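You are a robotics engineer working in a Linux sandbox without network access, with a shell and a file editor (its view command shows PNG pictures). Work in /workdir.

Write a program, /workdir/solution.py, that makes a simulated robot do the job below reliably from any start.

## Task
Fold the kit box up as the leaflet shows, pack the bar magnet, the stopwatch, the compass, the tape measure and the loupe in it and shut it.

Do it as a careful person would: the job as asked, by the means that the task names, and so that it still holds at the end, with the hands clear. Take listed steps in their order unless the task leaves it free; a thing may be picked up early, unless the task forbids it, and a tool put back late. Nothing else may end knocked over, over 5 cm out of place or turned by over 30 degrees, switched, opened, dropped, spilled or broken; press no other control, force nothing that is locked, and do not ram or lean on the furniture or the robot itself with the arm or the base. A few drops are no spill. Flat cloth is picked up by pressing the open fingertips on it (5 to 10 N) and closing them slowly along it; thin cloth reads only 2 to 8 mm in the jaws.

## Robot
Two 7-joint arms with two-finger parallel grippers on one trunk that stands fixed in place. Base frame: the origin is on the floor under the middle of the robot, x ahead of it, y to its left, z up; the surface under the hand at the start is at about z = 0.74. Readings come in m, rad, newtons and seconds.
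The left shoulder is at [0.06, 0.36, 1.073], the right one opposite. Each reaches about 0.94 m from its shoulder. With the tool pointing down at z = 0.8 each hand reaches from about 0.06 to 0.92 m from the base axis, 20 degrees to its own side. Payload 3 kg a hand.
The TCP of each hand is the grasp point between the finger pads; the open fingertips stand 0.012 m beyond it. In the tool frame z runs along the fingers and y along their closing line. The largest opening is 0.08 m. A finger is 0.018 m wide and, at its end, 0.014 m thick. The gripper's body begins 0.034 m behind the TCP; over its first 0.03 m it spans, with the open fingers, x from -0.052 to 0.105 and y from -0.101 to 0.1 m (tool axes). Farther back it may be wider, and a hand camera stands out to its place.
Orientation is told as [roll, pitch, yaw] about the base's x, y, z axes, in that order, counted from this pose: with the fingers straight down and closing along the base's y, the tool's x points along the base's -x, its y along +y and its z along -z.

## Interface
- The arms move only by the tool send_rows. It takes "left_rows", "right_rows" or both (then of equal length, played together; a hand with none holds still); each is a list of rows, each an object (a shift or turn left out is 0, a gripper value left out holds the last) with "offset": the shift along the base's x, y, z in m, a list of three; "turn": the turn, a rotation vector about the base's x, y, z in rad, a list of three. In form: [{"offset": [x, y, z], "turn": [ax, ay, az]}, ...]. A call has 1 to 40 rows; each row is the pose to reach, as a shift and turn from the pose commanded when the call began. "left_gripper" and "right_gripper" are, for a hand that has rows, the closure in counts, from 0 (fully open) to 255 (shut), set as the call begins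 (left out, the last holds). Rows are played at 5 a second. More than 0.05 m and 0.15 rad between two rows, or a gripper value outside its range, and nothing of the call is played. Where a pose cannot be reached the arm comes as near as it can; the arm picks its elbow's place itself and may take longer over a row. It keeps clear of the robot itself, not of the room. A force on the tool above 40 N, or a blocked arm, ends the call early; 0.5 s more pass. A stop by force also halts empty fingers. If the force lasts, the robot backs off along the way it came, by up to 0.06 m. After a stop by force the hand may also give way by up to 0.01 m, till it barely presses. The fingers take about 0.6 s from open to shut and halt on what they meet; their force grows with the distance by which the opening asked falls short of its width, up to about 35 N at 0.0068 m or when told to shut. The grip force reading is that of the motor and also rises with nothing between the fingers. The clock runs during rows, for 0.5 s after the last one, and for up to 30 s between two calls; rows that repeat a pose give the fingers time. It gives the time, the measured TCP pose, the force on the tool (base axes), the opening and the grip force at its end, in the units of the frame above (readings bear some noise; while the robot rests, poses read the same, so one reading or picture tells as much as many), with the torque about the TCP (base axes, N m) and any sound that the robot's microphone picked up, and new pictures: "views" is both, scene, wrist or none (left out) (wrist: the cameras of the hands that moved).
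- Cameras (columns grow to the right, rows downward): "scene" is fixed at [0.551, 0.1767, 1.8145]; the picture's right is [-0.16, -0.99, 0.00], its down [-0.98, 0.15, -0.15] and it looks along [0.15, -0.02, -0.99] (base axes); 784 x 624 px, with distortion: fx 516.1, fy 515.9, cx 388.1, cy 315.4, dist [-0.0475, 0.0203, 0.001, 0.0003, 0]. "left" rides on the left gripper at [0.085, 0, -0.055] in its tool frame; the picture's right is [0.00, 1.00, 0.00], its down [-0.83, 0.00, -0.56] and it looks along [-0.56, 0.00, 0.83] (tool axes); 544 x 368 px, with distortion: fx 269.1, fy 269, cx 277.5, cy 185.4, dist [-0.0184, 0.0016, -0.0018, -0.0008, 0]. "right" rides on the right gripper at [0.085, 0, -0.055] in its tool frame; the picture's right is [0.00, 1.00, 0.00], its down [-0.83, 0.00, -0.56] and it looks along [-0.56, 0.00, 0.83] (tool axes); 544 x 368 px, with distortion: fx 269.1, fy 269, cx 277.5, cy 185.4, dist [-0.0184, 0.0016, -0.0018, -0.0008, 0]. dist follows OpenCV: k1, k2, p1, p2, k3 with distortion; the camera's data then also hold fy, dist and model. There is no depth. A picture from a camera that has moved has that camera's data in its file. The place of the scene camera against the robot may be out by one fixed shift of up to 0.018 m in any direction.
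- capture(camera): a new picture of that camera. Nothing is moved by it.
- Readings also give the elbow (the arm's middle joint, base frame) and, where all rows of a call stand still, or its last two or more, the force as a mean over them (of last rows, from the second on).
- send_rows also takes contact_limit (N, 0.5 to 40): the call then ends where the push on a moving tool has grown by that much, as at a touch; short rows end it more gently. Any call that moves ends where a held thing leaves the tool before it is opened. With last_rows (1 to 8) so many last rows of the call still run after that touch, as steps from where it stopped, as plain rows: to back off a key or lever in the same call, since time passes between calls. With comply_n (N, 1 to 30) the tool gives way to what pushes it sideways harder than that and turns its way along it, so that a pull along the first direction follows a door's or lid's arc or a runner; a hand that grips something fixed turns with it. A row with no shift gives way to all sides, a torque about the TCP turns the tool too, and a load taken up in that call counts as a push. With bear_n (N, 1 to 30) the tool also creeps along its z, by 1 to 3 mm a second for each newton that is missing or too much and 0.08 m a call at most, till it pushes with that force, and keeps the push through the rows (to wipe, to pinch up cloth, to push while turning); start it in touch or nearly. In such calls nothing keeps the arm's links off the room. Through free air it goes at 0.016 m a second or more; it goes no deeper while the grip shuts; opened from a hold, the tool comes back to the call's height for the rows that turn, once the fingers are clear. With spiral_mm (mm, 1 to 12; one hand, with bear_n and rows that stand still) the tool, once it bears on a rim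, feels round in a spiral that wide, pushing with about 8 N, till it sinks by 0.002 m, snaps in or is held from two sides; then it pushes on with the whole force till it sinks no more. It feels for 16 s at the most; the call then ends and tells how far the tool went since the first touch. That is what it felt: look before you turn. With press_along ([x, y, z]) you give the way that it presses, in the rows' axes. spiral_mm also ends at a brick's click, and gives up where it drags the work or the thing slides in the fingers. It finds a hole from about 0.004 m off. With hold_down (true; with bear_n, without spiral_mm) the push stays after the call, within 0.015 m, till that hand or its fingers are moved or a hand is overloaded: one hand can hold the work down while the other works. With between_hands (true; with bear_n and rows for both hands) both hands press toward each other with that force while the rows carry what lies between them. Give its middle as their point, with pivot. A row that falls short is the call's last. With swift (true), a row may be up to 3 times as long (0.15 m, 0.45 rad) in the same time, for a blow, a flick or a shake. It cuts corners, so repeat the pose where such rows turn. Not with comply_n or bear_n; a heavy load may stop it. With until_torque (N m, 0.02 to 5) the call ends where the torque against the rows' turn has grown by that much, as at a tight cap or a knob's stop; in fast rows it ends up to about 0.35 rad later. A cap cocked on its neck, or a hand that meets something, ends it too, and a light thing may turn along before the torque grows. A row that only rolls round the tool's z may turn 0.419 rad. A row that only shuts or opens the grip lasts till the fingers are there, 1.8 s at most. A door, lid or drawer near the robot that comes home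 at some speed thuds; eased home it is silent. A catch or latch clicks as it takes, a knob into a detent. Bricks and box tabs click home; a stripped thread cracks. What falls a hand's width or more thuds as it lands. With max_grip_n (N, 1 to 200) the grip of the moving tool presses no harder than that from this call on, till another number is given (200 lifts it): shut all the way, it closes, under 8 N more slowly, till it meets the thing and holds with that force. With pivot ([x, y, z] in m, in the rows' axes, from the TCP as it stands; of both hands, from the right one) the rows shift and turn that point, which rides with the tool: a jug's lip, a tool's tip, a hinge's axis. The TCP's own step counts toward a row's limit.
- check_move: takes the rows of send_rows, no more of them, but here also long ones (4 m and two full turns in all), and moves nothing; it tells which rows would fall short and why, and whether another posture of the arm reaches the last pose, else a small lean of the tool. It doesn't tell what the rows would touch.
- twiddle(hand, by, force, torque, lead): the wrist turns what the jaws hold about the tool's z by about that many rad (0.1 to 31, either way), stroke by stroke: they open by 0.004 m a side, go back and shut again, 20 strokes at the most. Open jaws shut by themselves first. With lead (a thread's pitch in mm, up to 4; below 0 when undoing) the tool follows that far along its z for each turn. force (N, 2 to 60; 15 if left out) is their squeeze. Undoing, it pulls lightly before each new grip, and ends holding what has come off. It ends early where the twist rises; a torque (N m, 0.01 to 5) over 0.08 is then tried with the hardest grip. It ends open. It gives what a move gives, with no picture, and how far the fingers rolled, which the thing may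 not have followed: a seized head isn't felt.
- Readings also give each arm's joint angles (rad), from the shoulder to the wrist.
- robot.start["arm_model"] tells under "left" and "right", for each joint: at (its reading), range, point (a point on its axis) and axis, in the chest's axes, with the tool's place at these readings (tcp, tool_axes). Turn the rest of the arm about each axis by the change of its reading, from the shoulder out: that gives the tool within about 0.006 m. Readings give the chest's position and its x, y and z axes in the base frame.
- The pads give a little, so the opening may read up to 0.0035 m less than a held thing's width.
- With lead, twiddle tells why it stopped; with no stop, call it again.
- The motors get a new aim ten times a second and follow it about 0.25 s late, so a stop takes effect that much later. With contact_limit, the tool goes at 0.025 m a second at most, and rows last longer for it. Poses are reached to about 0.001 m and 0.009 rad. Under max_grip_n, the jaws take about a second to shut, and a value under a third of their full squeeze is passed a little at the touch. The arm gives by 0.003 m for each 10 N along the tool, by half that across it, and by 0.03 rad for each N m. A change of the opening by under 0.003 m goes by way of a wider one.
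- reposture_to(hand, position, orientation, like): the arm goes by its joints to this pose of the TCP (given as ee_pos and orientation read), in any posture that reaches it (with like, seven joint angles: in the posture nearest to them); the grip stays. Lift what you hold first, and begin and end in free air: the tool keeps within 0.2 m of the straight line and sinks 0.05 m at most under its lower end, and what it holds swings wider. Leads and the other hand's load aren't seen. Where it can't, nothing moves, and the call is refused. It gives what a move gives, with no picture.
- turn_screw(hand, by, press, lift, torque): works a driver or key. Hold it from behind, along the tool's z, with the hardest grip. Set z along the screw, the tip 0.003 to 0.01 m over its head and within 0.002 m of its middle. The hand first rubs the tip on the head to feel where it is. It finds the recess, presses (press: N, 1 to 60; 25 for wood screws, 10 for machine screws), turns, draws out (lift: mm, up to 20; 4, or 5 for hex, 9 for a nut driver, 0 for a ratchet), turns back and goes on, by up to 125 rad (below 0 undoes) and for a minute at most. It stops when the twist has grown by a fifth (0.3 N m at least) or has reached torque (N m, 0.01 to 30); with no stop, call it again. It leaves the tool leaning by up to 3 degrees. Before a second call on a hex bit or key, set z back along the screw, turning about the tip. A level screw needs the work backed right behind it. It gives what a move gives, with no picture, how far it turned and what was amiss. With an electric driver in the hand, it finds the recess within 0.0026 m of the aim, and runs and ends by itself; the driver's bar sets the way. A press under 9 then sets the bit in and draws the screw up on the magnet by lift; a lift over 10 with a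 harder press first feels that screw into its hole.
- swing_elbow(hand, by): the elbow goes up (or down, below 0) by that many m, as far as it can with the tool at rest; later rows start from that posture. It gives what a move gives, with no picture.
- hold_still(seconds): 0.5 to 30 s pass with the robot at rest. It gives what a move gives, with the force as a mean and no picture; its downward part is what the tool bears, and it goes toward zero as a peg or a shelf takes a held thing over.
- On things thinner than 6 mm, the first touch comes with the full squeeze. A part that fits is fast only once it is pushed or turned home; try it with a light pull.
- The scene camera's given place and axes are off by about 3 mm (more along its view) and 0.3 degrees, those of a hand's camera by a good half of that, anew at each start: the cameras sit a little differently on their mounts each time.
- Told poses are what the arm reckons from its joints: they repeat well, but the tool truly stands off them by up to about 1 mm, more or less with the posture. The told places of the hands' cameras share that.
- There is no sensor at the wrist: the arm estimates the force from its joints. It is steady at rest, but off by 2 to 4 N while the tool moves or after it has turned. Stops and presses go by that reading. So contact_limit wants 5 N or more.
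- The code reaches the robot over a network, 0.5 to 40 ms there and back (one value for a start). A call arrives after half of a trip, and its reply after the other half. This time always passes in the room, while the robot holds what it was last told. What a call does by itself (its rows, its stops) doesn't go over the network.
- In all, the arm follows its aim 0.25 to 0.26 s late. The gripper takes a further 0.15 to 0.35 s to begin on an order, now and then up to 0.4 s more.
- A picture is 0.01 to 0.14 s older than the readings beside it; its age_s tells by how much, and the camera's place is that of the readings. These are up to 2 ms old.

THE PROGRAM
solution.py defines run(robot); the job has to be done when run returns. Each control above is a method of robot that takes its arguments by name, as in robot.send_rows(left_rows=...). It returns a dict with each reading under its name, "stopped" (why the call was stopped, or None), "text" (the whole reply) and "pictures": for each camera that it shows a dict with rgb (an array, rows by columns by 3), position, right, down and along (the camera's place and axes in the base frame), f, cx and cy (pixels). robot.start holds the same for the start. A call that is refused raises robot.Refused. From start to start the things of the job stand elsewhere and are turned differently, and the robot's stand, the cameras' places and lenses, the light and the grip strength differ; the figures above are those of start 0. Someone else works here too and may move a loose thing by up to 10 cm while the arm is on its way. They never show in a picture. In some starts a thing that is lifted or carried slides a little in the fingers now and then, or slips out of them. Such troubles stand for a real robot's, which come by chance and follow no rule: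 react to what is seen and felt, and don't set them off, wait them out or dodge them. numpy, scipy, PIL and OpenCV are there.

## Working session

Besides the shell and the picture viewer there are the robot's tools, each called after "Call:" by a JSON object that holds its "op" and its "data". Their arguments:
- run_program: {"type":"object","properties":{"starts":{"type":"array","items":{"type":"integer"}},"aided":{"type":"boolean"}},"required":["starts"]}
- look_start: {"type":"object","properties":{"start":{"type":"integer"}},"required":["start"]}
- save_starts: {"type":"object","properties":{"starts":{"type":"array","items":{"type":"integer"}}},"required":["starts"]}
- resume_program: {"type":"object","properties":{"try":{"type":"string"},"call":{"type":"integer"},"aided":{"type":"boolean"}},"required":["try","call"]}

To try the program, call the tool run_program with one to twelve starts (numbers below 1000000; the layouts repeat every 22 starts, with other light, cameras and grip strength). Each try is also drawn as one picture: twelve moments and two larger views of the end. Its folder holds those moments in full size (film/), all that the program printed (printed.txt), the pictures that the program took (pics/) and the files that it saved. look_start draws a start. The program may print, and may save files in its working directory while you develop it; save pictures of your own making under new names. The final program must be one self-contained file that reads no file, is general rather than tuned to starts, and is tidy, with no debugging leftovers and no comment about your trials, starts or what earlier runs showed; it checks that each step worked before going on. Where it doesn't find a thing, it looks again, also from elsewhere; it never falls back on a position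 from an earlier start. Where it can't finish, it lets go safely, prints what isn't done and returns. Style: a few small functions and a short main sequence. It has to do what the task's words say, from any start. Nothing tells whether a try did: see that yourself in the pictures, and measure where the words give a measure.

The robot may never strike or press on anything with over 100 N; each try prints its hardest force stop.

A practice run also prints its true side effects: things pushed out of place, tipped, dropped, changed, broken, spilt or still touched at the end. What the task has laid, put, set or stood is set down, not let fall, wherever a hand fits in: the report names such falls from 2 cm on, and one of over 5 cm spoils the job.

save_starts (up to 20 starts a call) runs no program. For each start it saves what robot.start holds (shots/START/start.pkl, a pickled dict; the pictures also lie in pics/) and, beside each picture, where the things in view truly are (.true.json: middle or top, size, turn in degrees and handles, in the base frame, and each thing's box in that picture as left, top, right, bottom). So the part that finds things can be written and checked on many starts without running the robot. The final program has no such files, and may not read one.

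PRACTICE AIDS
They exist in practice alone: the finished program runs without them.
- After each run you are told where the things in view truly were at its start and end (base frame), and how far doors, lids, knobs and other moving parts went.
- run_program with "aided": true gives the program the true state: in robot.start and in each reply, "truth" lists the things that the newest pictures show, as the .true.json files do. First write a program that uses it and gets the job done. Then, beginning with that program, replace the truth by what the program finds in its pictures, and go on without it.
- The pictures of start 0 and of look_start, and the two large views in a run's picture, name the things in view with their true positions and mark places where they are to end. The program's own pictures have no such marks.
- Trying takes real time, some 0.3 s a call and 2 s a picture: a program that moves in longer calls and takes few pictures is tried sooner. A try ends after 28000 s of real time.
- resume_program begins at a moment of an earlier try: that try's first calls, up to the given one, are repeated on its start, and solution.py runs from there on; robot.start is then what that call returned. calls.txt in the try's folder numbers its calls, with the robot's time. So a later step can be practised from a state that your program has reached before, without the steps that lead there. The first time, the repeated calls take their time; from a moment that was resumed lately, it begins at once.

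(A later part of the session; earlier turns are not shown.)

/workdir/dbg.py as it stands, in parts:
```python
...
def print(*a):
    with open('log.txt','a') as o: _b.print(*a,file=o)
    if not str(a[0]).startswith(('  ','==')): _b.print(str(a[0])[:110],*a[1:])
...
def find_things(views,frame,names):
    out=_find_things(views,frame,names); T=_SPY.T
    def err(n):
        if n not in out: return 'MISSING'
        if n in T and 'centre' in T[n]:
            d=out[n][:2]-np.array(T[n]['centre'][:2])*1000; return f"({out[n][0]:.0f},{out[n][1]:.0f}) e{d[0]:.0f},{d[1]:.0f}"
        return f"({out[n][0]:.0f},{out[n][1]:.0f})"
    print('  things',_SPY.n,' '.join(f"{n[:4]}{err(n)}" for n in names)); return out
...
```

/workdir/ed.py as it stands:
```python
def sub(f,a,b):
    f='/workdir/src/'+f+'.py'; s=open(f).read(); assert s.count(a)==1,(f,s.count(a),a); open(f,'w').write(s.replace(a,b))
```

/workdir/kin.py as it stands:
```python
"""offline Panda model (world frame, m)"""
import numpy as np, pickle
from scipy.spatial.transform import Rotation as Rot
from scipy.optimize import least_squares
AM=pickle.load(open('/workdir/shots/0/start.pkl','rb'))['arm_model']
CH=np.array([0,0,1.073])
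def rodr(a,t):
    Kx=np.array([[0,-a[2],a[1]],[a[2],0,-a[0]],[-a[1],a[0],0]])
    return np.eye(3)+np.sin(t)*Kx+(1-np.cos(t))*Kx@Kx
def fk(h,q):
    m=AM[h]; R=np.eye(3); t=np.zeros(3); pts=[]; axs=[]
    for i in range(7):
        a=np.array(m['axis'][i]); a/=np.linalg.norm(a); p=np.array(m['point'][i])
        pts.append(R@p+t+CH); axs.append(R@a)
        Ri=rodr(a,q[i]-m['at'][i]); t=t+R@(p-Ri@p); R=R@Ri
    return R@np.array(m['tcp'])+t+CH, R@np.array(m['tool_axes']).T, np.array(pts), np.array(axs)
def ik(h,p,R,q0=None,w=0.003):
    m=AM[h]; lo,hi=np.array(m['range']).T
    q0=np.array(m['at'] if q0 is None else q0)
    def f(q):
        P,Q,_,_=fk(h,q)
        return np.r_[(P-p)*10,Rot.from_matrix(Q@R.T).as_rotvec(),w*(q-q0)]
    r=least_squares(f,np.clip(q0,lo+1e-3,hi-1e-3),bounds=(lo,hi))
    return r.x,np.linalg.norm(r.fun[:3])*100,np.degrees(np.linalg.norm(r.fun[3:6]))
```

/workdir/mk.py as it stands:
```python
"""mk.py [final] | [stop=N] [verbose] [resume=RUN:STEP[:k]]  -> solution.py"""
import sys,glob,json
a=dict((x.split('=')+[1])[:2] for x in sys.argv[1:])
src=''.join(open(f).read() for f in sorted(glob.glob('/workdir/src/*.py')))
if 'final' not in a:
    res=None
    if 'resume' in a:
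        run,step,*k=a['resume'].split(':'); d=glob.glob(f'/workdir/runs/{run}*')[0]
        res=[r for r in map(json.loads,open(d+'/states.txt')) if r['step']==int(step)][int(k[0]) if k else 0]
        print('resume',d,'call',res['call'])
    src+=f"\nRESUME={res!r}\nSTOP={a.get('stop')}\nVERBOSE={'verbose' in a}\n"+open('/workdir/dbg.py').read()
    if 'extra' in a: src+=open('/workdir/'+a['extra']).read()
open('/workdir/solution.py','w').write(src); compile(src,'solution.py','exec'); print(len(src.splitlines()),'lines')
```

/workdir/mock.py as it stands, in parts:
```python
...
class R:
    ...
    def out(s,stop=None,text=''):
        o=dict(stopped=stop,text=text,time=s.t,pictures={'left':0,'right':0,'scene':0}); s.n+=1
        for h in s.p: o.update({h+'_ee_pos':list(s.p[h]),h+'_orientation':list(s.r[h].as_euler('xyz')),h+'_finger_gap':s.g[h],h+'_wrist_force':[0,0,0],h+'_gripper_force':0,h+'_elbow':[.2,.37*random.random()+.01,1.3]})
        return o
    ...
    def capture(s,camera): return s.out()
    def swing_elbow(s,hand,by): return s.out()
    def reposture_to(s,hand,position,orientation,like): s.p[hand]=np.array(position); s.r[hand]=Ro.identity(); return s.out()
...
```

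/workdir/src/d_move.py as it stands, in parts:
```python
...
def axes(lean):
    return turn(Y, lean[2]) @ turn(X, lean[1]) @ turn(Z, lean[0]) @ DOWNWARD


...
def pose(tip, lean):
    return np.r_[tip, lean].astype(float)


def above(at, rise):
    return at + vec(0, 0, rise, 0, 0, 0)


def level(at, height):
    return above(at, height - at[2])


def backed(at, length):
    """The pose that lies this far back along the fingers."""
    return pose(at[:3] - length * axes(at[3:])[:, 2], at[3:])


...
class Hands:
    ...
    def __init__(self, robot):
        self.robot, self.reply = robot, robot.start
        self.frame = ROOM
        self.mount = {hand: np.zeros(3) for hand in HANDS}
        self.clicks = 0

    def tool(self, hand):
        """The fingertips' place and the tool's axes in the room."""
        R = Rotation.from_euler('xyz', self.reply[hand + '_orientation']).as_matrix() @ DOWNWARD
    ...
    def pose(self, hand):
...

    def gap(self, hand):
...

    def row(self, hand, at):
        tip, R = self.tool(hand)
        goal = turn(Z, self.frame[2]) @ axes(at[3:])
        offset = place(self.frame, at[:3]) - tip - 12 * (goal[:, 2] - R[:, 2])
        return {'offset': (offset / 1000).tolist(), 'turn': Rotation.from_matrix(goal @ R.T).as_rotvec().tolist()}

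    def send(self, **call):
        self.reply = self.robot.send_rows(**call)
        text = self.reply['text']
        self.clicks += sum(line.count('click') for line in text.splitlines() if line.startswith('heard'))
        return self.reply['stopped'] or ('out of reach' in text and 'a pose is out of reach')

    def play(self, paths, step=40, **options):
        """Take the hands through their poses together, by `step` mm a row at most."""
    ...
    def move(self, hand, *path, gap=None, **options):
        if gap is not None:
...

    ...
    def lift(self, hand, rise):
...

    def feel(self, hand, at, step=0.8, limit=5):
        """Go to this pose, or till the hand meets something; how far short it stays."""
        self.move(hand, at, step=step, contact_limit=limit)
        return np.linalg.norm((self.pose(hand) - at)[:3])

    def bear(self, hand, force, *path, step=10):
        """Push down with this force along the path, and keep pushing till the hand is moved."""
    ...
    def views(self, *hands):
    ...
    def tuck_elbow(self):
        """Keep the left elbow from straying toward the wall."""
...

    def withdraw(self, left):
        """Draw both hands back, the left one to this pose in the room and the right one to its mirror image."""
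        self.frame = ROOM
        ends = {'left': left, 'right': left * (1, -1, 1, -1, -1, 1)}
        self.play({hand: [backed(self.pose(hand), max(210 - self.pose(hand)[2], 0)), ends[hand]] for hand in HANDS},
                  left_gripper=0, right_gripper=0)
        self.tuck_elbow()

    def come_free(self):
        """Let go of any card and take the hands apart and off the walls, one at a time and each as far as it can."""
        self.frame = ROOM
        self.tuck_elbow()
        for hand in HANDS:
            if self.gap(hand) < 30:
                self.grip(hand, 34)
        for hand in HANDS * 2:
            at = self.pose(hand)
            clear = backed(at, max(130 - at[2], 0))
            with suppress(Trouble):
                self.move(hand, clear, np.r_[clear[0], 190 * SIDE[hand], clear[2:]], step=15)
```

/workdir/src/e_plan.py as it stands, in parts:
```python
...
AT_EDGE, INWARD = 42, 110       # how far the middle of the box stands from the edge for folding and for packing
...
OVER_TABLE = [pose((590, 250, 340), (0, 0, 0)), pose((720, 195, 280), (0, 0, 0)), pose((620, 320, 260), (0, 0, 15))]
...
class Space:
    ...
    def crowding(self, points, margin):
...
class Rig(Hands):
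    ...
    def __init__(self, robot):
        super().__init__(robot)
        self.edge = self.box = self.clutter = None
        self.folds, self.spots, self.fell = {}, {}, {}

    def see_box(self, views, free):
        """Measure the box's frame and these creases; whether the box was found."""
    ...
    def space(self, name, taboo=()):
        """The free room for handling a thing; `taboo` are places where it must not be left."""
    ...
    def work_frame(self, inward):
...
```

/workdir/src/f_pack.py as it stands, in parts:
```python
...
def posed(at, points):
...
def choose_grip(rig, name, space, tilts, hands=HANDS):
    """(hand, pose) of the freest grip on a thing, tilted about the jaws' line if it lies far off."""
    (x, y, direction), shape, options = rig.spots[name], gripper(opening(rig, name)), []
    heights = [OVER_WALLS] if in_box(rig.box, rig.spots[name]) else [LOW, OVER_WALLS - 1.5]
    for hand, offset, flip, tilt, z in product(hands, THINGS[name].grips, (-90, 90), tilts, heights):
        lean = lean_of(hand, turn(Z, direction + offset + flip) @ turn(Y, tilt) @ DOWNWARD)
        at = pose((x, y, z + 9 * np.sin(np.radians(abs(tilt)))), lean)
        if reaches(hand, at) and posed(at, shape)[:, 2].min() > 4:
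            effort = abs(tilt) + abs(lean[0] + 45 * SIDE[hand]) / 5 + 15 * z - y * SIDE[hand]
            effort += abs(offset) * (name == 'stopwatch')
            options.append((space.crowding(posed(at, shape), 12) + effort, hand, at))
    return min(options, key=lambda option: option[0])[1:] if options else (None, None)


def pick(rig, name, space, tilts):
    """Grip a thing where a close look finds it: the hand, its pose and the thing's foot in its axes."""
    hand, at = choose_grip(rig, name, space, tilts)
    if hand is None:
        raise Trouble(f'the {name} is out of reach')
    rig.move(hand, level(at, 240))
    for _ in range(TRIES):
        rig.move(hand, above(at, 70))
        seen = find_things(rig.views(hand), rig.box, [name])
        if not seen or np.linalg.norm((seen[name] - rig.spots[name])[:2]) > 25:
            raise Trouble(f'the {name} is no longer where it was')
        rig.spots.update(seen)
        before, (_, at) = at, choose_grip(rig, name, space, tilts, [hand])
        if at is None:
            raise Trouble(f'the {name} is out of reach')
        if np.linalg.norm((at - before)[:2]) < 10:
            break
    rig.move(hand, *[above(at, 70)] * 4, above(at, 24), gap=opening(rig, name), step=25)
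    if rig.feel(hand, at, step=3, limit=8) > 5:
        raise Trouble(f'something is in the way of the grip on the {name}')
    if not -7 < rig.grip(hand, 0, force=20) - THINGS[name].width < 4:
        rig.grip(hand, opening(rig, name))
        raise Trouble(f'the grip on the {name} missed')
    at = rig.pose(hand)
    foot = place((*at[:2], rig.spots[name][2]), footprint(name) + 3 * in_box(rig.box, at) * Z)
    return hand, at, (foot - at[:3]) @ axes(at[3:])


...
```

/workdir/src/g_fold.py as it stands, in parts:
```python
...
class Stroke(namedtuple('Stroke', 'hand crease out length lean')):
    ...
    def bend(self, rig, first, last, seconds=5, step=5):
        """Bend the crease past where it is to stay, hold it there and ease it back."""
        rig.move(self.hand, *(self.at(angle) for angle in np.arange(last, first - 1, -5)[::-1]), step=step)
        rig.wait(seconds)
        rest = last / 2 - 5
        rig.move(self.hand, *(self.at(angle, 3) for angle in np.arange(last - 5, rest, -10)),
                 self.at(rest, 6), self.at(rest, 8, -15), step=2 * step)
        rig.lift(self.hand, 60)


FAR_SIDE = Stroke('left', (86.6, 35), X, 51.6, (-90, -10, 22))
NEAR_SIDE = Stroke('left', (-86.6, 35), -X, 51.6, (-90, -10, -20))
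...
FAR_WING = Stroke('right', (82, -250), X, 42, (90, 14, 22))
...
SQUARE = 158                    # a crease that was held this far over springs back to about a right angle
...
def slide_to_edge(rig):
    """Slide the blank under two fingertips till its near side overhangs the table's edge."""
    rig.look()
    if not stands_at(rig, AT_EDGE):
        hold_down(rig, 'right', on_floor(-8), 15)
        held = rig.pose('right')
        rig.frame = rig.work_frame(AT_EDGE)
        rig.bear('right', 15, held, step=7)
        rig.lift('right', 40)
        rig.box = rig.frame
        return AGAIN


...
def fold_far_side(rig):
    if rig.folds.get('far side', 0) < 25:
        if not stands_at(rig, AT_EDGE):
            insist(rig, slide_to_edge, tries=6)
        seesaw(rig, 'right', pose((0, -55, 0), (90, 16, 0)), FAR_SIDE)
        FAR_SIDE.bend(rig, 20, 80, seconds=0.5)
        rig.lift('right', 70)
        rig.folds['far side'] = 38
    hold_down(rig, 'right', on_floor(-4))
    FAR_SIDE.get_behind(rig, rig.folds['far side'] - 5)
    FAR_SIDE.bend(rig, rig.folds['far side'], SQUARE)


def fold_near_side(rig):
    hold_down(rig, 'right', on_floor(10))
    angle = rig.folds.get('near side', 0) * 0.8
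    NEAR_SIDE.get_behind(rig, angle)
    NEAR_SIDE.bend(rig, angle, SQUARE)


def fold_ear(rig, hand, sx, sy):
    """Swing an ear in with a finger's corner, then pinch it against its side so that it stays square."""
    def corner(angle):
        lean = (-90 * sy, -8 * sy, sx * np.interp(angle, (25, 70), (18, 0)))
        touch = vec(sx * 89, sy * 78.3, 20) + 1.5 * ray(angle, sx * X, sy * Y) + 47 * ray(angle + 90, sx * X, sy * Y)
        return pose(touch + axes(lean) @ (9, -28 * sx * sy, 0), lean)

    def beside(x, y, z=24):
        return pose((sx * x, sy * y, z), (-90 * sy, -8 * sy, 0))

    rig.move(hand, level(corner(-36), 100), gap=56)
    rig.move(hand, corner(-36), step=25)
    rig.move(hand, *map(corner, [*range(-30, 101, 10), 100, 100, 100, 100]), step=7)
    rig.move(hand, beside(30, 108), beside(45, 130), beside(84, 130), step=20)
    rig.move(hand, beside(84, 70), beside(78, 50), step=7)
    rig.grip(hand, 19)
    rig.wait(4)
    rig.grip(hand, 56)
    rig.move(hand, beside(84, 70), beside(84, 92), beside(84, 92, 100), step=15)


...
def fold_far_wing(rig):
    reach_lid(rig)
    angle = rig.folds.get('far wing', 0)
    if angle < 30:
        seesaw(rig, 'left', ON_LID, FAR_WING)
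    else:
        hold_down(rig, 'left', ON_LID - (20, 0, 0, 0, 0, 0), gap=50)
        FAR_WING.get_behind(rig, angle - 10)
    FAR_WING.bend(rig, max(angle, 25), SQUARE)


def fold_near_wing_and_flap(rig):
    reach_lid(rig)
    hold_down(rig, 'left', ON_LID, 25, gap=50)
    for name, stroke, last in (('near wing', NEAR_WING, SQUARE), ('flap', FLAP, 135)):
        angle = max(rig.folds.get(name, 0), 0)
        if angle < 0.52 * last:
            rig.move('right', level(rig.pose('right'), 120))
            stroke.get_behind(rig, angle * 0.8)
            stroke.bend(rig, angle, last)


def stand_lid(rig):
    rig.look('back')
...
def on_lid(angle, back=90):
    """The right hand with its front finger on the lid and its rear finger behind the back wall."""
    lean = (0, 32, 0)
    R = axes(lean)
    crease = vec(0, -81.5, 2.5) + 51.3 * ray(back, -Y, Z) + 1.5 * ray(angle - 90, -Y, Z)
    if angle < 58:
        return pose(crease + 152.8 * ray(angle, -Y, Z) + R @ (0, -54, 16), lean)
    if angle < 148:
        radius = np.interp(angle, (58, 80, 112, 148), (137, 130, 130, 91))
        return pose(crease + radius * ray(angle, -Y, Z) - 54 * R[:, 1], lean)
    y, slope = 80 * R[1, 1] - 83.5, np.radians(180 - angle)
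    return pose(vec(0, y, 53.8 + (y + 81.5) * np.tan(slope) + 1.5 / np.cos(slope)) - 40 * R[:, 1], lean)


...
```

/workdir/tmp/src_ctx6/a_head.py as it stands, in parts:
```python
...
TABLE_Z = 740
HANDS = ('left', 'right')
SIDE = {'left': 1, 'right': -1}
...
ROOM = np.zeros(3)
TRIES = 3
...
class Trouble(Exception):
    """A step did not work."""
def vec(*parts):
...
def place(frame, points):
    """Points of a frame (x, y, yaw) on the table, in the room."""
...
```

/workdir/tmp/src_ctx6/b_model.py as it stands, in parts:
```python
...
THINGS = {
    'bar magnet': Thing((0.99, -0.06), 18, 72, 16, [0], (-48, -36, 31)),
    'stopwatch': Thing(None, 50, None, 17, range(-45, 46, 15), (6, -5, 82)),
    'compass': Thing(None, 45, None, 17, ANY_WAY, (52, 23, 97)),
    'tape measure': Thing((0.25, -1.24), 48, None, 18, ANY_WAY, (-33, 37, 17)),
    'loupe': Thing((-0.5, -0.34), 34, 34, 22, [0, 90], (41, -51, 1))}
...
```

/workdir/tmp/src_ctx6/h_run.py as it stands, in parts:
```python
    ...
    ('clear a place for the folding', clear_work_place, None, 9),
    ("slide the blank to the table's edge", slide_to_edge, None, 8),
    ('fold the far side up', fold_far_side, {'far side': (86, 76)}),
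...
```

```bash
cd /workdir; python3 - <<'E'
from kin import *
np.set_printoptions(precision=3,suppress=True,linewidth=200)
p=np.array([.59,.25,1.092]); R=np.diag([-1.,1,-1])
m=AM['left']; lo,hi=np.array(m['range']).T
for ey in (0.34,0.31,0.28,0.25,0.22):
    def f(q):
        P,Q,pts,_=fk('left',q)
        return np.r_[(P-p)*10,Rot.from_matrix(Q@R.T).as_rotvec(),10*(pts[3][1]-ey)]
    r=least_squares(f,[0.1,-0.03,0.1,2.05,0,1.12,0.2] if ey==.34 else r.x+0.01,bounds=(lo,hi))
    print(ey,r.x,r.cost,fk('left',r.x)[2][3])
for q1 in (0.9,1.3):
    def f(q):
        P,Q,pts,_=fk('left',q)
        return np.r_[(P-p)*10,Rot.from_matrix(Q@R.T).as_rotvec(),10*(q[0]-q1)]
    r=least_squares(f,[q1,0.1,-q1,2.05,0,1.12,0.2],bounds=(lo,hi))
    print(q1,r.x,r.cost,fk('left',r.x)[2][3])
E
```

```text
0.34 [-0.307 -0.039  0.506  2.055  0.021  1.121  0.189] 3.757031457180391e-19 [0.129 0.34  1.392]
0.31 [-1.119 -0.128  1.284  2.053  0.136  1.129  0.104] 3.591135275620823e-26 [0.124 0.31  1.389]
0.28 [-1.261 -0.231  1.391  2.048  0.25   1.147  0.02 ] 6.778904712138358e-27 [0.12  0.28  1.384]
0.25 [-1.33  -0.338  1.421  2.041  0.363  1.177 -0.062] 5.158023713666847e-19 [0.117 0.25  1.375]
0.22 [-1.377 -0.45   1.427  2.032  0.476  1.218 -0.143] 2.786737370860704e-20 [0.116 0.22  1.363]
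0.9 [ 0.9   -0.044 -0.686  2.055 -0.031  1.121  0.228] 2.5393055846735937e-23 [0.132 0.354 1.392]
1.3 [ 1.3   -0.073 -1.075  2.054 -0.071  1.123  0.258] 3.10269743353637e-30 [0.134 0.364 1.391]
```

```bash
cd /workdir; python3 - <<'E'
from ed import sub
# --- moving
sub('d_move',"""        offset = place(self.frame, at[:3]) - tip - 12 * (goal[:, 2] - R[:, 2])
        return {'offset': (offset / 1000).tolist(), 'turn': Rotation.from_matrix(goal @ R.T).as_rotvec().tolist()}
""","""        offset = place(self.frame, at[:3]) - tip - 12 * (goal[:, 2] - R[:, 2])
        swing, yaw = Rotation.from_matrix(goal @ R.T).as_rotvec(), at[3] - self.pose(hand)[3]
        if abs(yaw) > 150 and yaw * swing[2] < 0:
            swing *= 1 - 2 * np.pi / np.linalg.norm(swing)
        return {'offset': (offset / 1000).tolist(), 'turn': swing.tolist()}

    def can_reach(self, hand, first, *rest):
        rows = [self.row(hand, at) for at in (*np.linspace(self.pose(hand), first, 6)[1:], *rest)]
        return 'fall short' not in self.robot.check_move(**{hand + '_rows': rows})['text']
""")
sub('d_move',"""        self.frame = ROOM
        ends = {'left': left, 'right': left * (1, -1, 1, -1, -1, 1)}
        self.play({hand: [backed(self.pose(hand), max(210 - self.pose(hand)[2], 0)), ends[hand]] for hand in HANDS},
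                  left_gripper=0, right_gripper=0)
        self.tuck_elbow()
""","""        def go():
            self.play({hand: [self.backed_to(hand, 180), ends[hand]] for hand in HANDS}, left_gripper=0, right_gripper=0)

        self.frame = ROOM
        ends = {'left': left, 'right': left * (1, -1, 1, -1, -1, 1)}
        try:
            go()
        except Trouble as trouble:
            print(trouble)
            self.come_free()
            go()
        self.tuck_elbow()
""")
sub('d_move',"""    def withdraw(self, left):
""","""    def backed_to(self, hand, height):
        at = self.pose(hand)
        return backed(at, max(height - at[2], 0))

    def withdraw(self, left):
""")
sub('d_move',"""            at = self.pose(hand)
            clear = backed(at, max(130 - at[2], 0))
            with suppress(Trouble):
                self.move(hand, clear, np.r_[clear[0], 190 * SIDE[hand], clear[2:]], step=15)
""","""            x, _, z, yaw, roll, _ = clear = self.backed_to(hand, 130)
            with suppress(Trouble):
                self.move(hand, clear, vec(max(x, 540), 190 * SIDE[hand], z, yaw, roll / 2, 0), step=15)
""")
# --- folding
sub('g_fold',"""                 self.at(rest, 6), self.at(rest, 8, -15), step=2 * step)
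        rig.lift(self.hand, 60)
""","""                 self.at(rest, 6), self.at(rest, 8, -15), step=2 * step)
        at = rig.pose(self.hand)
        rig.move(self.hand, above(at, 4), above(at, 20), at + (0, 40 * SIDE[self.hand], 60, 0, 0, -at[5] / 2))
""")
sub('g_fold',"""        held = rig.pose('right')
        rig.frame = rig.work_frame(AT_EDGE)
        rig.bear('right', 15, held, step=7)
        rig.lift('right', 40)
        rig.box = rig.frame
""","""        held, lag = rig.pose('right'), vec(0, 0, 0.3 * rig.box[2])
        rig.box = rig.work_frame(AT_EDGE)
        rig.frame = rig.box - lag
        rig.bear('right', 15, held, step=7)
        rig.lift('right', 40)
""")
sub('g_fold',"""    FAR_SIDE.bend(rig, rig.folds['far side'], SQUARE)
""","""    FAR_SIDE.bend(rig, rig.folds['far side'], SQUARE)
    rig.lift('right', 20)
""")
sub('g_fold',"""    NEAR_SIDE.bend(rig, angle, SQUARE)
""","""    NEAR_SIDE.bend(rig, angle, SQUARE)
    rig.lift('right', 20)
""")
sub('g_fold',"""            fold_ear(rig, hand, sx, sy)
""","""            fold_ear(rig, hand, sx, sy)
    rig.lift(holder, 20)
""")
sub('g_fold',"""    FAR_WING.bend(rig, max(angle, 25), SQUARE)
""","""    FAR_WING.bend(rig, max(angle, 25), SQUARE)
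    rig.let_up('left')
""")
sub('g_fold',"""            stroke.bend(rig, angle, last)

""","""            stroke.bend(rig, angle, last)
    rig.let_up('left')

""")
s=open('src/g_fold.py').read().replace("rig.lift('right', 20)","rig.let_up('right')").replace("rig.lift(holder, 20)","rig.let_up(holder)"); open('src/g_fold.py','w').write(s)
sub('d_move',"""    def feel(self""","""    def let_up(self, hand):
        \"\"\"Take a hand gently off what it holds down.\"\"\"
        self.move(hand, *(backed(self.pose(hand), length) for length in (2, 5, 10, 20)))

    def feel(self""")
sub('g_fold',"""    y, slope = 80 * R[1, 1] - 83.5, np.radians(180 - angle)
""","""    y, slope = 80 * R[1, 1] - np.interp(angle, (152, 165), (88.5, 83.5)), np.radians(180 - angle)
""")
sub('h_run','slide_to_edge, None, 8)','slide_to_edge, None, 12)')
sub('g_fold','slide_to_edge, tries=6)','slide_to_edge, tries=8)')
# --- grips
sub('f_pack',"""            effort += abs(offset) * (name == 'stopwatch')
            options.append((space.crowding(posed(at, shape), 12) + effort, hand, at))
    return min(options, key=lambda option: option[0])[1:] if options else (None, None)
""","""            effort += abs(offset) * (name == 'stopwatch')
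            effort += 80 * sum(abs(lean[0] - yaw) < 10 for yaw in rig.bad_yaws[name])
            options.append((space.crowding(posed(at, shape), 12) + effort, hand, at))
    for _, hand, at in sorted(options, key=lambda option: option[0])[:25]:
        if rig.can_reach(hand, level(at, min(rig.pose(hand)[2], 240)), above(at, 70), at):
            return hand, at
    return None, None
""")
E
grep -n "def shift" -A22 src/f_pack.py
```

```text
88:def shift(rig, name, tilts, choose_goal, taboo=()):
89-    """Pick a thing up and set it down where `choose_goal` says, or else where it was."""
90-    space, width = rig.space(name, taboo), THINGS[name].width
91-    hand, start, foot = pick(rig, name, space, tilts)
92-    for goal in (choose_goal(rig, hand, name, space, start, foot), start):
93-        try:
94-            if rig.gap(hand) < width - 10 or carry(rig, hand, np.r_[gripper(width), foot], space, goal):
95-                break
96-        except Trouble as trouble:
97-            print(trouble)
98-    else:
99-        rig.feel(hand, level(rig.pose(hand), start[2]), step=3, limit=8)
100-    rig.fell[name] = rig.gap(hand) < width - 10
101-    rig.grip(hand, width + 7)
102-    rig.lift(hand, 70)
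103-
104-
105-def parking_place(rig, hand, name, space, start, foot):
106-    """The nearest free place on the table at which the thing can be gripped upright."""
107-    def cost(at):
108-        return (space.crowding(posed(at, shape), 12) + space.crowding(posed(at, foot) * (1, 1, 0), 12)
109-                + space.crowding(posed(at, foot) + 8 * Z, 45) / 20 + np.linalg.norm(at - start))
110-
```

```bash
cd /workdir; python3 - <<'E'
from ed import sub
sub('d_move',"""        def go():
            self.play({hand: [self.backed_to(hand, 180), ends[hand]] for hand in HANDS}, left_gripper=0, right_gripper=0)
""","""        def go():
            paths = {hand: [self.backed_to(hand, 210), ends[hand]] for hand in HANDS}
            self.play(paths, left_gripper=0, right_gripper=0)
""")
s=open('src/f_pack.py').read()
a=s.index('def pick('); b=s.index("    rig.move(hand, *[above(at, 70)] * 4")
s=s[:a]+'''def aim(rig, hand, name, space, tilts, at):
    """Look closely at a thing from over this grip; the grip as it is then to be."""
    rig.move(hand, level(at, 240))
    for _ in range(TRIES):
        rig.move(hand, above(at, 70))
        seen = find_things(rig.views(hand), rig.box, [name])
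        if not seen or np.linalg.norm((seen[name] - rig.spots[name])[:2]) > 25:
            raise Trouble(f'the {name} is no longer where it was')
        rig.spots.update(seen)
        before, (_, at) = at, choose_grip(rig, name, space, tilts, [hand])
        if at is None:
            raise Trouble(f'the {name} is out of reach')
        if np.linalg.norm((at - before)[:2]) < 10:
            break
    return at


def pick(rig, name, space, tilts):
    """Grip a thing: the hand, its pose and the thing's foot in its axes."""
    hand, at = choose_grip(rig, name, space, tilts)
    if hand is None:
        raise Trouble(f'the {name} is out of reach')
    try:
        at = aim(rig, hand, name, space, tilts, at)
    finally:
        rig.tried[name].append(at[3])
'''+s[b:]
s=s.replace('rig.bad_yaws','rig.tried')
open('src/f_pack.py','w').write(s)
sub('f_pack',"""    rig.fell[name] = rig.gap(hand) < width - 10
""","""    if np.linalg.norm((rig.pose(hand) - start)[:2]) > 10:
        rig.tried[name].clear()
    rig.fell[name] = rig.gap(hand) < width - 10
""")
sub('e_plan',"""        self.folds, self.spots, self.fell = {}, {}, {}
""","""        self.folds, self.spots, self.fell = {}, {}, {}
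        self.tried = {name: [] for name in THINGS}      # yaws of grips that came to nothing
""")
s=open('mock.py').read()
s=s.replace("    def swing_elbow","    def check_move(s,**k): s.n+=1; return dict(stopped=None,text='every row is in reach')\n    def swing_elbow").replace("h+'_gripper_force':0,","h+'_gripper_force':0,h+'_joint angles':[0]*7,")
open('mock.py','w').write(s)
E
python3 mk.py verbose; python3 mock.py; python3 mock.py 0.01 3 | tail -5; sed -n 1,30p src/g_fold.py | tail -12
```

```text
1318 lines
The box is folded, packed and shut.
END t 843.4000000000011 0.3680054798692461
mock done 474 843
force
force
The box is folded, packed and shut.
END t 880.0000000000008 0.3344821807402928
mock done 505 880
        start = self.at(angle, 10, 16)
        rig.move(self.hand, above(backed(start, 65), 60), backed(start, 65), gap=OPEN)
        rig.move(self.hand, start, step=15)

    def bend(self, rig, first, last, seconds=5, step=5):
        """Bend the crease past where it is to stay, hold it there and ease it back."""
        rig.move(self.hand, *(self.at(angle) for angle in np.arange(last, first - 1, -5)[::-1]), step=step)
        rig.wait(seconds)
        rest = last / 2 - 5
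        rig.move(self.hand, *(self.at(angle, 3) for angle in np.arange(last - 5, rest, -10)),
                 self.at(rest, 6), self.at(rest, 8, -15), step=2 * step)
        at = rig.pose(self.hand)
```

```bash
cd /workdir; python3 - <<'E'
from ed import sub
sub('e_plan',"""        tcp = OVER_TABLE[0][:3] * (1, SIDE[hand], 1) + (TABLE_Z + 12) * Z
        rig.reply = rig.robot.reposture_to(hand=hand, position=(tcp / 1000).tolist(), orientation=[0, 0, 0],
                                           like=[0.1, -0.03, 0.1, 2.05, 0, 1.12, 0.2])
""","""        tcp = OVER_TABLE[0][:3] * (1, SIDE[hand], 1) + (TABLE_Z + 12) * Z
        with suppress(rig.robot.Refused):
            rig.reply = rig.robot.reposture_to(hand=hand, position=(tcp / 1000).tolist(), orientation=[0, 0, 0],
                                               like=[0.1, -0.03, 0.1, 2.05, 0, 1.12, 0.2])
""")
E
python3 mk.py verbose; python3 mock.py
```

```text
1319 lines
The box is folded, packed and shut.
END t 843.4000000000011 0.3680054798692461
mock done 474 843
```

Call:
{"op": "run_program", "data": {"starts": [125,122,123,127], "aided": true}}

```text
start 125: the program ran to its end; ended at 930 s after 456 calls; force stops 0; side effects: none; picture: runs/051_start125/film.png
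truly, at the start (base frame, m): kit box middle [0.697, 0.048, 0.741], turned -166.0 degrees; bar magnet middle [0.762, 0.311, 0.748], turned -95.0 degrees; kit box inside top [0.697, 0.046, 0.743], turned -166.0 degrees; stopwatch middle [0.889, -0.308, 0.748], turned -67.0 degrees; compass middle [0.619, 0.285, 0.748], turned -97.0 degrees; tape measure middle [0.837, 0.272, 0.749], turned -95.0 degrees; loupe middle [0.579, -0.339, 0.751], turned -85.0 degrees; kit box right front ear middle [0.562, 0.125, 0.741], turned to -0.0 degrees (shut 90.0, open 0.0); kit box inner wall middle [0.657, 0.207, 0.741], turned to -0.0 degrees (shut 90.0, open 0.0); kit box right lid wing middle [0.651, -0.183, 0.741], turned to 0.0 degrees (shut 90.0, open 0.0); kit box right back ear middle [0.615, -0.083, 0.741], turned to 0.0 degrees (shut 90.0, open 0.0); kit box wall top middle [0.664, 0.18, 0.741], turned to -0.0 degrees (shut 90.0, open 0.0); kit box front wall middle [0.671, 0.152, 0.741], turned to -0.0 degrees (shut 90.0, open 0.0); kit box right side middle [0.588, 0.02, 0.741], turned to 0.0 degrees (shut 90.0, open 0.0); kit box lid middle [0.749, -0.155, 0.741], turned to 0.0 degrees (shut 90.0, open 0.0); kit box back wall middle [0.723, -0.056, 0.741], turned to -0.0 degrees (shut 90.0, open 0.0)
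truly, at the end (base frame, m): kit box middle [0.629, 0.041, 0.741], turned -179.0 degrees; kit box wall top middle [0.628, 0.12, 0.793], turned to 89.3 degrees (shut 90.0, open 0.0); kit box lid flap middle [0.628, 0.112, 0.772], turned to 87.3 degrees (shut 90.0, open 0.0); kit box front wall middle [0.628, 0.123, 0.767], turned to 89.4 degrees (shut 90.0, open 0.0); kit box right front ear middle [0.57, 0.119, 0.767], turned to 89.6 degrees (shut 90.0, open 0.0); kit box inner wall middle [0.628, 0.116, 0.767], turned to 89.9 degrees (shut 90.0, open 0.0); kit box lid middle [0.629, 0.034, 0.793], turned to 92.4 degrees (shut 90.0, open 0.0); kit box back wall middle [0.629, -0.041, 0.767], turned to 87.5 degrees (shut 90.0, open 0.0); kit box right lid wing middle [0.548, 0.037, 0.773], turned to 92.8 degrees (shut 90.0, open 0.0); kit box right back ear middle [0.571, -0.038, 0.767], turned to 89.5 degrees (shut 90.0, open 0.0); kit box right side middle [0.542, 0.041, 0.767], turned to 89.3 degrees (shut 90.0, open 0.0); kit box left lid wing middle [0.71, 0.038, 0.773], turned to 91.9 degrees (shut 90.0, open 0.0); kit box left side middle [0.715, 0.042, 0.767], turned to 89.6 degrees (shut 90.0, open 0.0)
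truly, parts that move: kit box right front ear turns from 90 (shut) to 0 (open) degrees: -0 at the start, -40.4 to 155.4 on the way, 89.6 at the end; kit box inner wall turns from 90 (shut) to 0 (open) degrees: -0 at the start, -0 to 108.9 on the way, 89.9 at the end; kit box right lid wing turns from 90 (shut) to 0 (open) degrees: 0 at the start, 0 to 159.2 on the way, 92.8 at the end; kit box right back ear turns from 90 (shut) to 0 (open) degrees: 0 at the start, -40.4 to 157.1 on the way, 89.5 at the end; kit box wall top turns from 90 (shut) to 0 (open) degrees: -0 at the start, -0.3 to 97.7 on the way, 89.3 at the end; kit box front wall turns from 90 (shut) to 0 (open) degrees: -0 at the start, -0 to 91.2 on the way, 89.4 at the end; kit box right side turns from 90 (shut) to 0 (open) degrees: 0 at the start, 0 to 149.8 on the way, 89.3 at the end; kit box lid turns from 90 (shut) to 0 (open) degrees: 0 at the start, -3.2 to 92.4 on the way, 92.4 at the end
the stopwatch is no longer where it was
The box is folded, packed and shut.
END t 930.1 0.341

start 122: the program ran to its end; ended at 911 s after 448 calls; force stops 0; side effects: none; picture: runs/051_start122/film.png
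truly, at the start (base frame, m): kit box middle [0.718, 0.031, 0.741], turned 169.0 degrees; bar magnet middle [0.748, 0.371, 0.748], turned -81.0 degrees; kit box inside top [0.718, 0.029, 0.743], turned 169.0 degrees; stopwatch middle [0.929, -0.265, 0.748], turned -124.0 degrees; compass middle [0.576, 0.275, 0.748], turned -126.0 degrees; tape measure middle [0.835, 0.351, 0.749], turned -92.0 degrees; loupe middle [0.754, -0.326, 0.751], turned -101.0 degrees; kit box right lid wing middle [0.58, -0.16, 0.741], turned to 0.0 degrees (shut 90.0, open 0.0); kit box right back ear middle [0.589, -0.054, 0.741], turned to 0.0 degrees (shut 90.0, open 0.0); kit box lid middle [0.68, -0.175, 0.741], turned to 0.0 degrees (shut 90.0, open 0.0); kit box lid flap middle [0.662, -0.271, 0.741], turned to 0.0 degrees (shut 90.0, open 0.0); kit box back wall middle [0.699, -0.075, 0.741], turned to -0.0 degrees (shut 90.0, open 0.0); kit box right side middle [0.608, 0.051, 0.741], turned to 0.0 degrees (shut 90.0, open 0.0); kit box right front ear middle [0.628, 0.157, 0.741], turned to -0.0 degrees (shut 90.0, open 0.0); kit box left lid wing middle [0.779, -0.197, 0.741], turned to 0.0 degrees (shut 90.0, open 0.0); kit box left back ear middle [0.809, -0.095, 0.741], turned to 0.0 degrees (shut 90.0, open 0.0)
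truly, at the end (base frame, m): kit box middle [0.629, 0.041, 0.741], turned -180.0 degrees; kit box wall top middle [0.628, 0.12, 0.793], turned to 88.7 degrees (shut 90.0, open 0.0); kit box lid flap middle [0.629, 0.111, 0.772], turned to 87.3 degrees (shut 90.0, open 0.0); kit box front wall middle [0.628, 0.123, 0.767], turned to 89.4 degrees (shut 90.0, open 0.0); kit box right front ear middle [0.571, 0.119, 0.767], turned to 89.6 degrees (shut 90.0, open 0.0); kit box inner wall middle [0.628, 0.116, 0.768], turned to 90.5 degrees (shut 90.0, open 0.0); kit box lid middle [0.629, 0.034, 0.793], turned to 92.4 degrees (shut 90.0, open 0.0); kit box back wall middle [0.629, -0.042, 0.767], turned to 87.5 degrees (shut 90.0, open 0.0); kit box right lid wing middle [0.548, 0.037, 0.773], turned to 92.2 degrees (shut 90.0, open 0.0); kit box right back ear middle [0.571, -0.038, 0.767], turned to 89.5 degrees (shut 90.0, open 0.0); kit box right side middle [0.542, 0.041, 0.767], turned to 89.3 degrees (shut 90.0, open 0.0); kit box left side middle [0.716, 0.041, 0.767], turned to 89.4 degrees (shut 90.0, open 0.0)
truly, parts that move: kit box right lid wing turns from 90 (shut) to 0 (open) degrees: 0 at the start, 0 to 158.1 on the way, 92.2 at the end; kit box right back ear turns from 90 (shut) to 0 (open) degrees: 0 at the start, -31 to 157.1 on the way, 89.5 at the end; kit box lid turns from 90 (shut) to 0 (open) degrees: 0 at the start, -3.2 to 92.4 on the way, 92.4 at the end; kit box lid flap turns from 90 (shut) to 0 (open) degrees: 0 at the start, 0 to 135.3 on the way, 87.3 at the end; kit box back wall turns from 90 (shut) to 0 (open) degrees: -0 at the start, -0.1 to 90.5 on the way, 87.5 at the end; kit box right side turns from 90 (shut) to 0 (open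) degrees: 0 at the start, 0 to 147.6 on the way, 89.3 at the end; kit box right front ear turns from 90 (shut) to 0 (open) degrees: -0 at the start, -31 to 156.4 on the way, 89.6 at the end; kit box left lid wing turns from 90 (shut) to 0 (open) degrees: 0 at the start, 0 to 157.7 on the way, 91.9 at the end
The box is folded, packed and shut.
END t 910.7 0.3202

start 123: the program ran to its end; ended at 965 s after 483 calls; force stops 1, the hardest at 40 N; side effects: none; picture: runs/051_start123/film.png
truly, at the start (base frame, m): kit box middle [0.722, 0.06, 0.741], turned 164.0 degrees; bar magnet middle [0.772, 0.343, 0.748], turned -95.0 degrees; kit box inside top [0.721, 0.058, 0.743], turned 164.0 degrees; stopwatch middle [0.926, -0.273, 0.748], turned -68.0 degrees; compass middle [0.657, 0.292, 0.748], turned -59.0 degrees; tape measure middle [0.837, 0.272, 0.749], turned -98.0 degrees; loupe middle [0.804, -0.294, 0.751], turned -47.0 degrees; kit box lid middle [0.664, -0.142, 0.741], turned to 0.0 degrees (shut 90.0, open 0.0); kit box right lid wing middle [0.565, -0.117, 0.741], turned to 0.0 degrees (shut 90.0, open 0.0); kit box lid flap middle [0.637, -0.235, 0.741], turned to 0.0 degrees (shut 90.0, open 0.0); kit box back wall middle [0.692, -0.044, 0.741], turned to -0.0 degrees (shut 90.0, open 0.0); kit box left lid wing middle [0.761, -0.173, 0.741], turned to 0.0 degrees (shut 90.0, open 0.0); kit box right back ear middle [0.585, -0.012, 0.742], turned to 0.0 degrees (shut 90.0, open 0.0); kit box left back ear middle [0.8, -0.074, 0.742], turned to 0.0 degrees (shut 90.0, open 0.0); kit box right front ear middle [0.644, 0.194, 0.741], turned to -0.0 degrees (shut 90.0, open 0.0); kit box right side middle [0.614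, 0.091, 0.741], turned to -0.0 degrees (shut 90.0, open 0.0)
truly, at the end (base frame, m): kit box middle [0.629, 0.041, 0.741], turned -180.0 degrees; kit box wall top middle [0.629, 0.12, 0.793], turned to 89.1 degrees (shut 90.0, open 0.0); kit box lid flap middle [0.629, 0.112, 0.772], turned to 87.3 degrees (shut 90.0, open 0.0); kit box front wall middle [0.629, 0.123, 0.767], turned to 89.4 degrees (shut 90.0, open 0.0); kit box right front ear middle [0.572, 0.12, 0.767], turned to 89.6 degrees (shut 90.0, open 0.0); kit box inner wall middle [0.629, 0.116, 0.767], turned to 90.1 degrees (shut 90.0, open 0.0); kit box lid middle [0.629, 0.034, 0.793], turned to 92.4 degrees (shut 90.0, open 0.0); kit box back wall middle [0.629, -0.041, 0.767], turned to 87.5 degrees (shut 90.0, open 0.0); kit box right lid wing middle [0.548, 0.038, 0.773], turned to 91.6 degrees (shut 90.0, open 0.0); kit box right back ear middle [0.571, -0.037, 0.767], turned to 89.5 degrees (shut 90.0, open 0.0); kit box right side middle [0.542, 0.041, 0.767], turned to 89.3 degrees (shut 90.0, open 0.0); kit box left side middle [0.716, 0.042, 0.767], turned to 89.4 degrees (shut 90.0, open 0.0); box leaflet middle [0.983, 0.109, 0.873], turned -91.0 degrees
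truly, parts that move: kit box lid turns from 90 (shut) to 0 (open) degrees: 0 at the start, -3.2 to 92.4 on the way, 92.4 at the end; kit box right lid wing turns from 90 (shut) to 0 (open) degrees: 0 at the start, 0 to 157.2 on the way, 91.6 at the end; kit box lid flap turns from 90 (shut) to 0 (open) degrees: 0 at the start, 0 to 134.7 on the way, 87.3 at the end; kit box back wall turns from 90 (shut) to 0 (open) degrees: -0 at the start, -0.4 to 90.5 on the way, 87.5 at the end; kit box left lid wing turns from 90 (shut) to 0 (open) degrees: 0 at the start, 0 to 158.7 on the way, 92.4 at the end; kit box right back ear turns from 90 (shut) to 0 (open) degrees: 0 at the start, -33 to 157 on the way, 89.5 at the end; kit box left back ear turns from 90 (shut) to 0 (open) degrees: 0 at the start, -27.9 to 169.6 on the way, 90 at the end; kit box right front ear turns from 90 (shut) to 0 (open) degrees: -0 at the start, -33 to 155.6 on the way, 89.6 at the end
a pose is out of reach
a pose is out of reach
stopped in row 7 (left hand): the force on the tool passed its limit at 40 N (the readings are from after the 
The box is folded, packed and shut.
END t 965.3 0.341

start 127: the program ran to its end; ended at 922 s after 452 calls; force stops 0; side effects: none; picture: runs/051_start127/film.png
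truly, at the start (base frame, m): kit box middle [0.683, 0.035, 0.741], turned 172.0 degrees; bar magnet middle [0.771, 0.315, 0.748], turned -97.0 degrees; kit box inside top [0.683, 0.033, 0.743], turned 172.0 degrees; stopwatch middle [0.829, -0.348, 0.748], turned -84.0 degrees; compass middle [0.577, 0.261, 0.748], turned -95.0 degrees; tape measure middle [0.855, 0.278, 0.749], turned -110.0 degrees; loupe middle [0.743, -0.379, 0.751], turned -97.0 degrees; kit box lid middle [0.654, -0.173, 0.741], turned to 0.0 degrees (shut 90.0, open 0.0); kit box lid flap middle [0.64, -0.269, 0.741], turned to 0.0 degrees (shut 90.0, open 0.0); kit box right lid wing middle [0.552, -0.162, 0.741], turned to 0.0 degrees (shut 90.0, open 0.0); kit box back wall middle [0.668, -0.072, 0.741], turned to -0.0 degrees (shut 90.0, open 0.0); kit box left lid wing middle [0.754, -0.19, 0.741], turned to 0.0 degrees (shut 90.0, open 0.0); kit box right back ear middle [0.557, -0.055, 0.741], turned to 0.0 degrees (shut 90.0, open 0.0); kit box left back ear middle [0.779, -0.087, 0.741], turned to 0.0 degrees (shut 90.0, open 0.0); kit box right front ear middle [0.587, 0.157, 0.741], turned to -0.0 degrees (shut 90.0, open 0.0); kit box inner wall middle [0.706, 0.198, 0.741], turned to -0.0 degrees (shut 90.0, open 0.0)
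truly, at the end (base frame, m): kit box middle [0.628, 0.04, 0.741], turned -179.0 degrees; kit box wall top middle [0.627, 0.119, 0.793], turned to 89.0 degrees (shut 90.0, open 0.0); kit box lid flap middle [0.627, 0.111, 0.772], turned to 87.3 degrees (shut 90.0, open 0.0); kit box front wall middle [0.627, 0.122, 0.767], turned to 89.4 degrees (shut 90.0, open 0.0); kit box right front ear middle [0.57, 0.118, 0.767], turned to 89.6 degrees (shut 90.0, open 0.0); kit box inner wall middle [0.627, 0.115, 0.767], turned to 90.2 degrees (shut 90.0, open 0.0); kit box lid middle [0.628, 0.033, 0.793], turned to 92.4 degrees (shut 90.0, open 0.0); kit box back wall middle [0.629, -0.042, 0.767], turned to 87.5 degrees (shut 90.0, open 0.0); kit box right lid wing middle [0.546, 0.036, 0.773], turned to 91.7 degrees (shut 90.0, open 0.0); kit box right back ear middle [0.57, -0.038, 0.767], turned to 89.7 degrees (shut 90.0, open 0.0); kit box right side middle [0.541, 0.04, 0.767], turned to 89.3 degrees (shut 90.0, open 0.0); kit box left lid wing middle [0.709, 0.037, 0.773], turned to 92.4 degrees (shut 90.0, open 0.0); kit box left side middle [0.715, 0.041, 0.767], turned to 89.4 degrees (shut 90.0, open 0.0)
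truly, parts that move: kit box lid turns from 90 (shut) to 0 (open) degrees: 0 at the start, -3.2 to 92.4 on the way, 92.4 at the end; kit box lid flap turns from 90 (shut) to 0 (open) degrees: 0 at the start, 0 to 134.9 on the way, 87.3 at the end; kit box right lid wing turns from 90 (shut) to 0 (open) degrees: 0 at the start, 0 to 157.1 on the way, 91.7 at the end; kit box back wall turns from 90 (shut) to 0 (open) degrees: -0 at the start, -0.2 to 90.5 on the way, 87.5 at the end; kit box left lid wing turns from 90 (shut) to 0 (open) degrees: 0 at the start, 0 to 158.2 on the way, 92.4 at the end; kit box right back ear turns from 90 (shut) to 0 (open) degrees: 0 at the start, -27.9 to 159.1 on the way, 89.7 at the end; kit box left back ear turns from 90 (shut) to 0 (open) degrees: 0 at the start, -28.3 to 155.7 on the way, 90 at the end; kit box right front ear turns from 90 (shut) to 0 (open) degrees: -0 at the start, -27.9 to 158.3 on the way, 89.6 at the end
the grip on the compass missed
The box is folded, packed and shut.
END t 922.0 0.314
```

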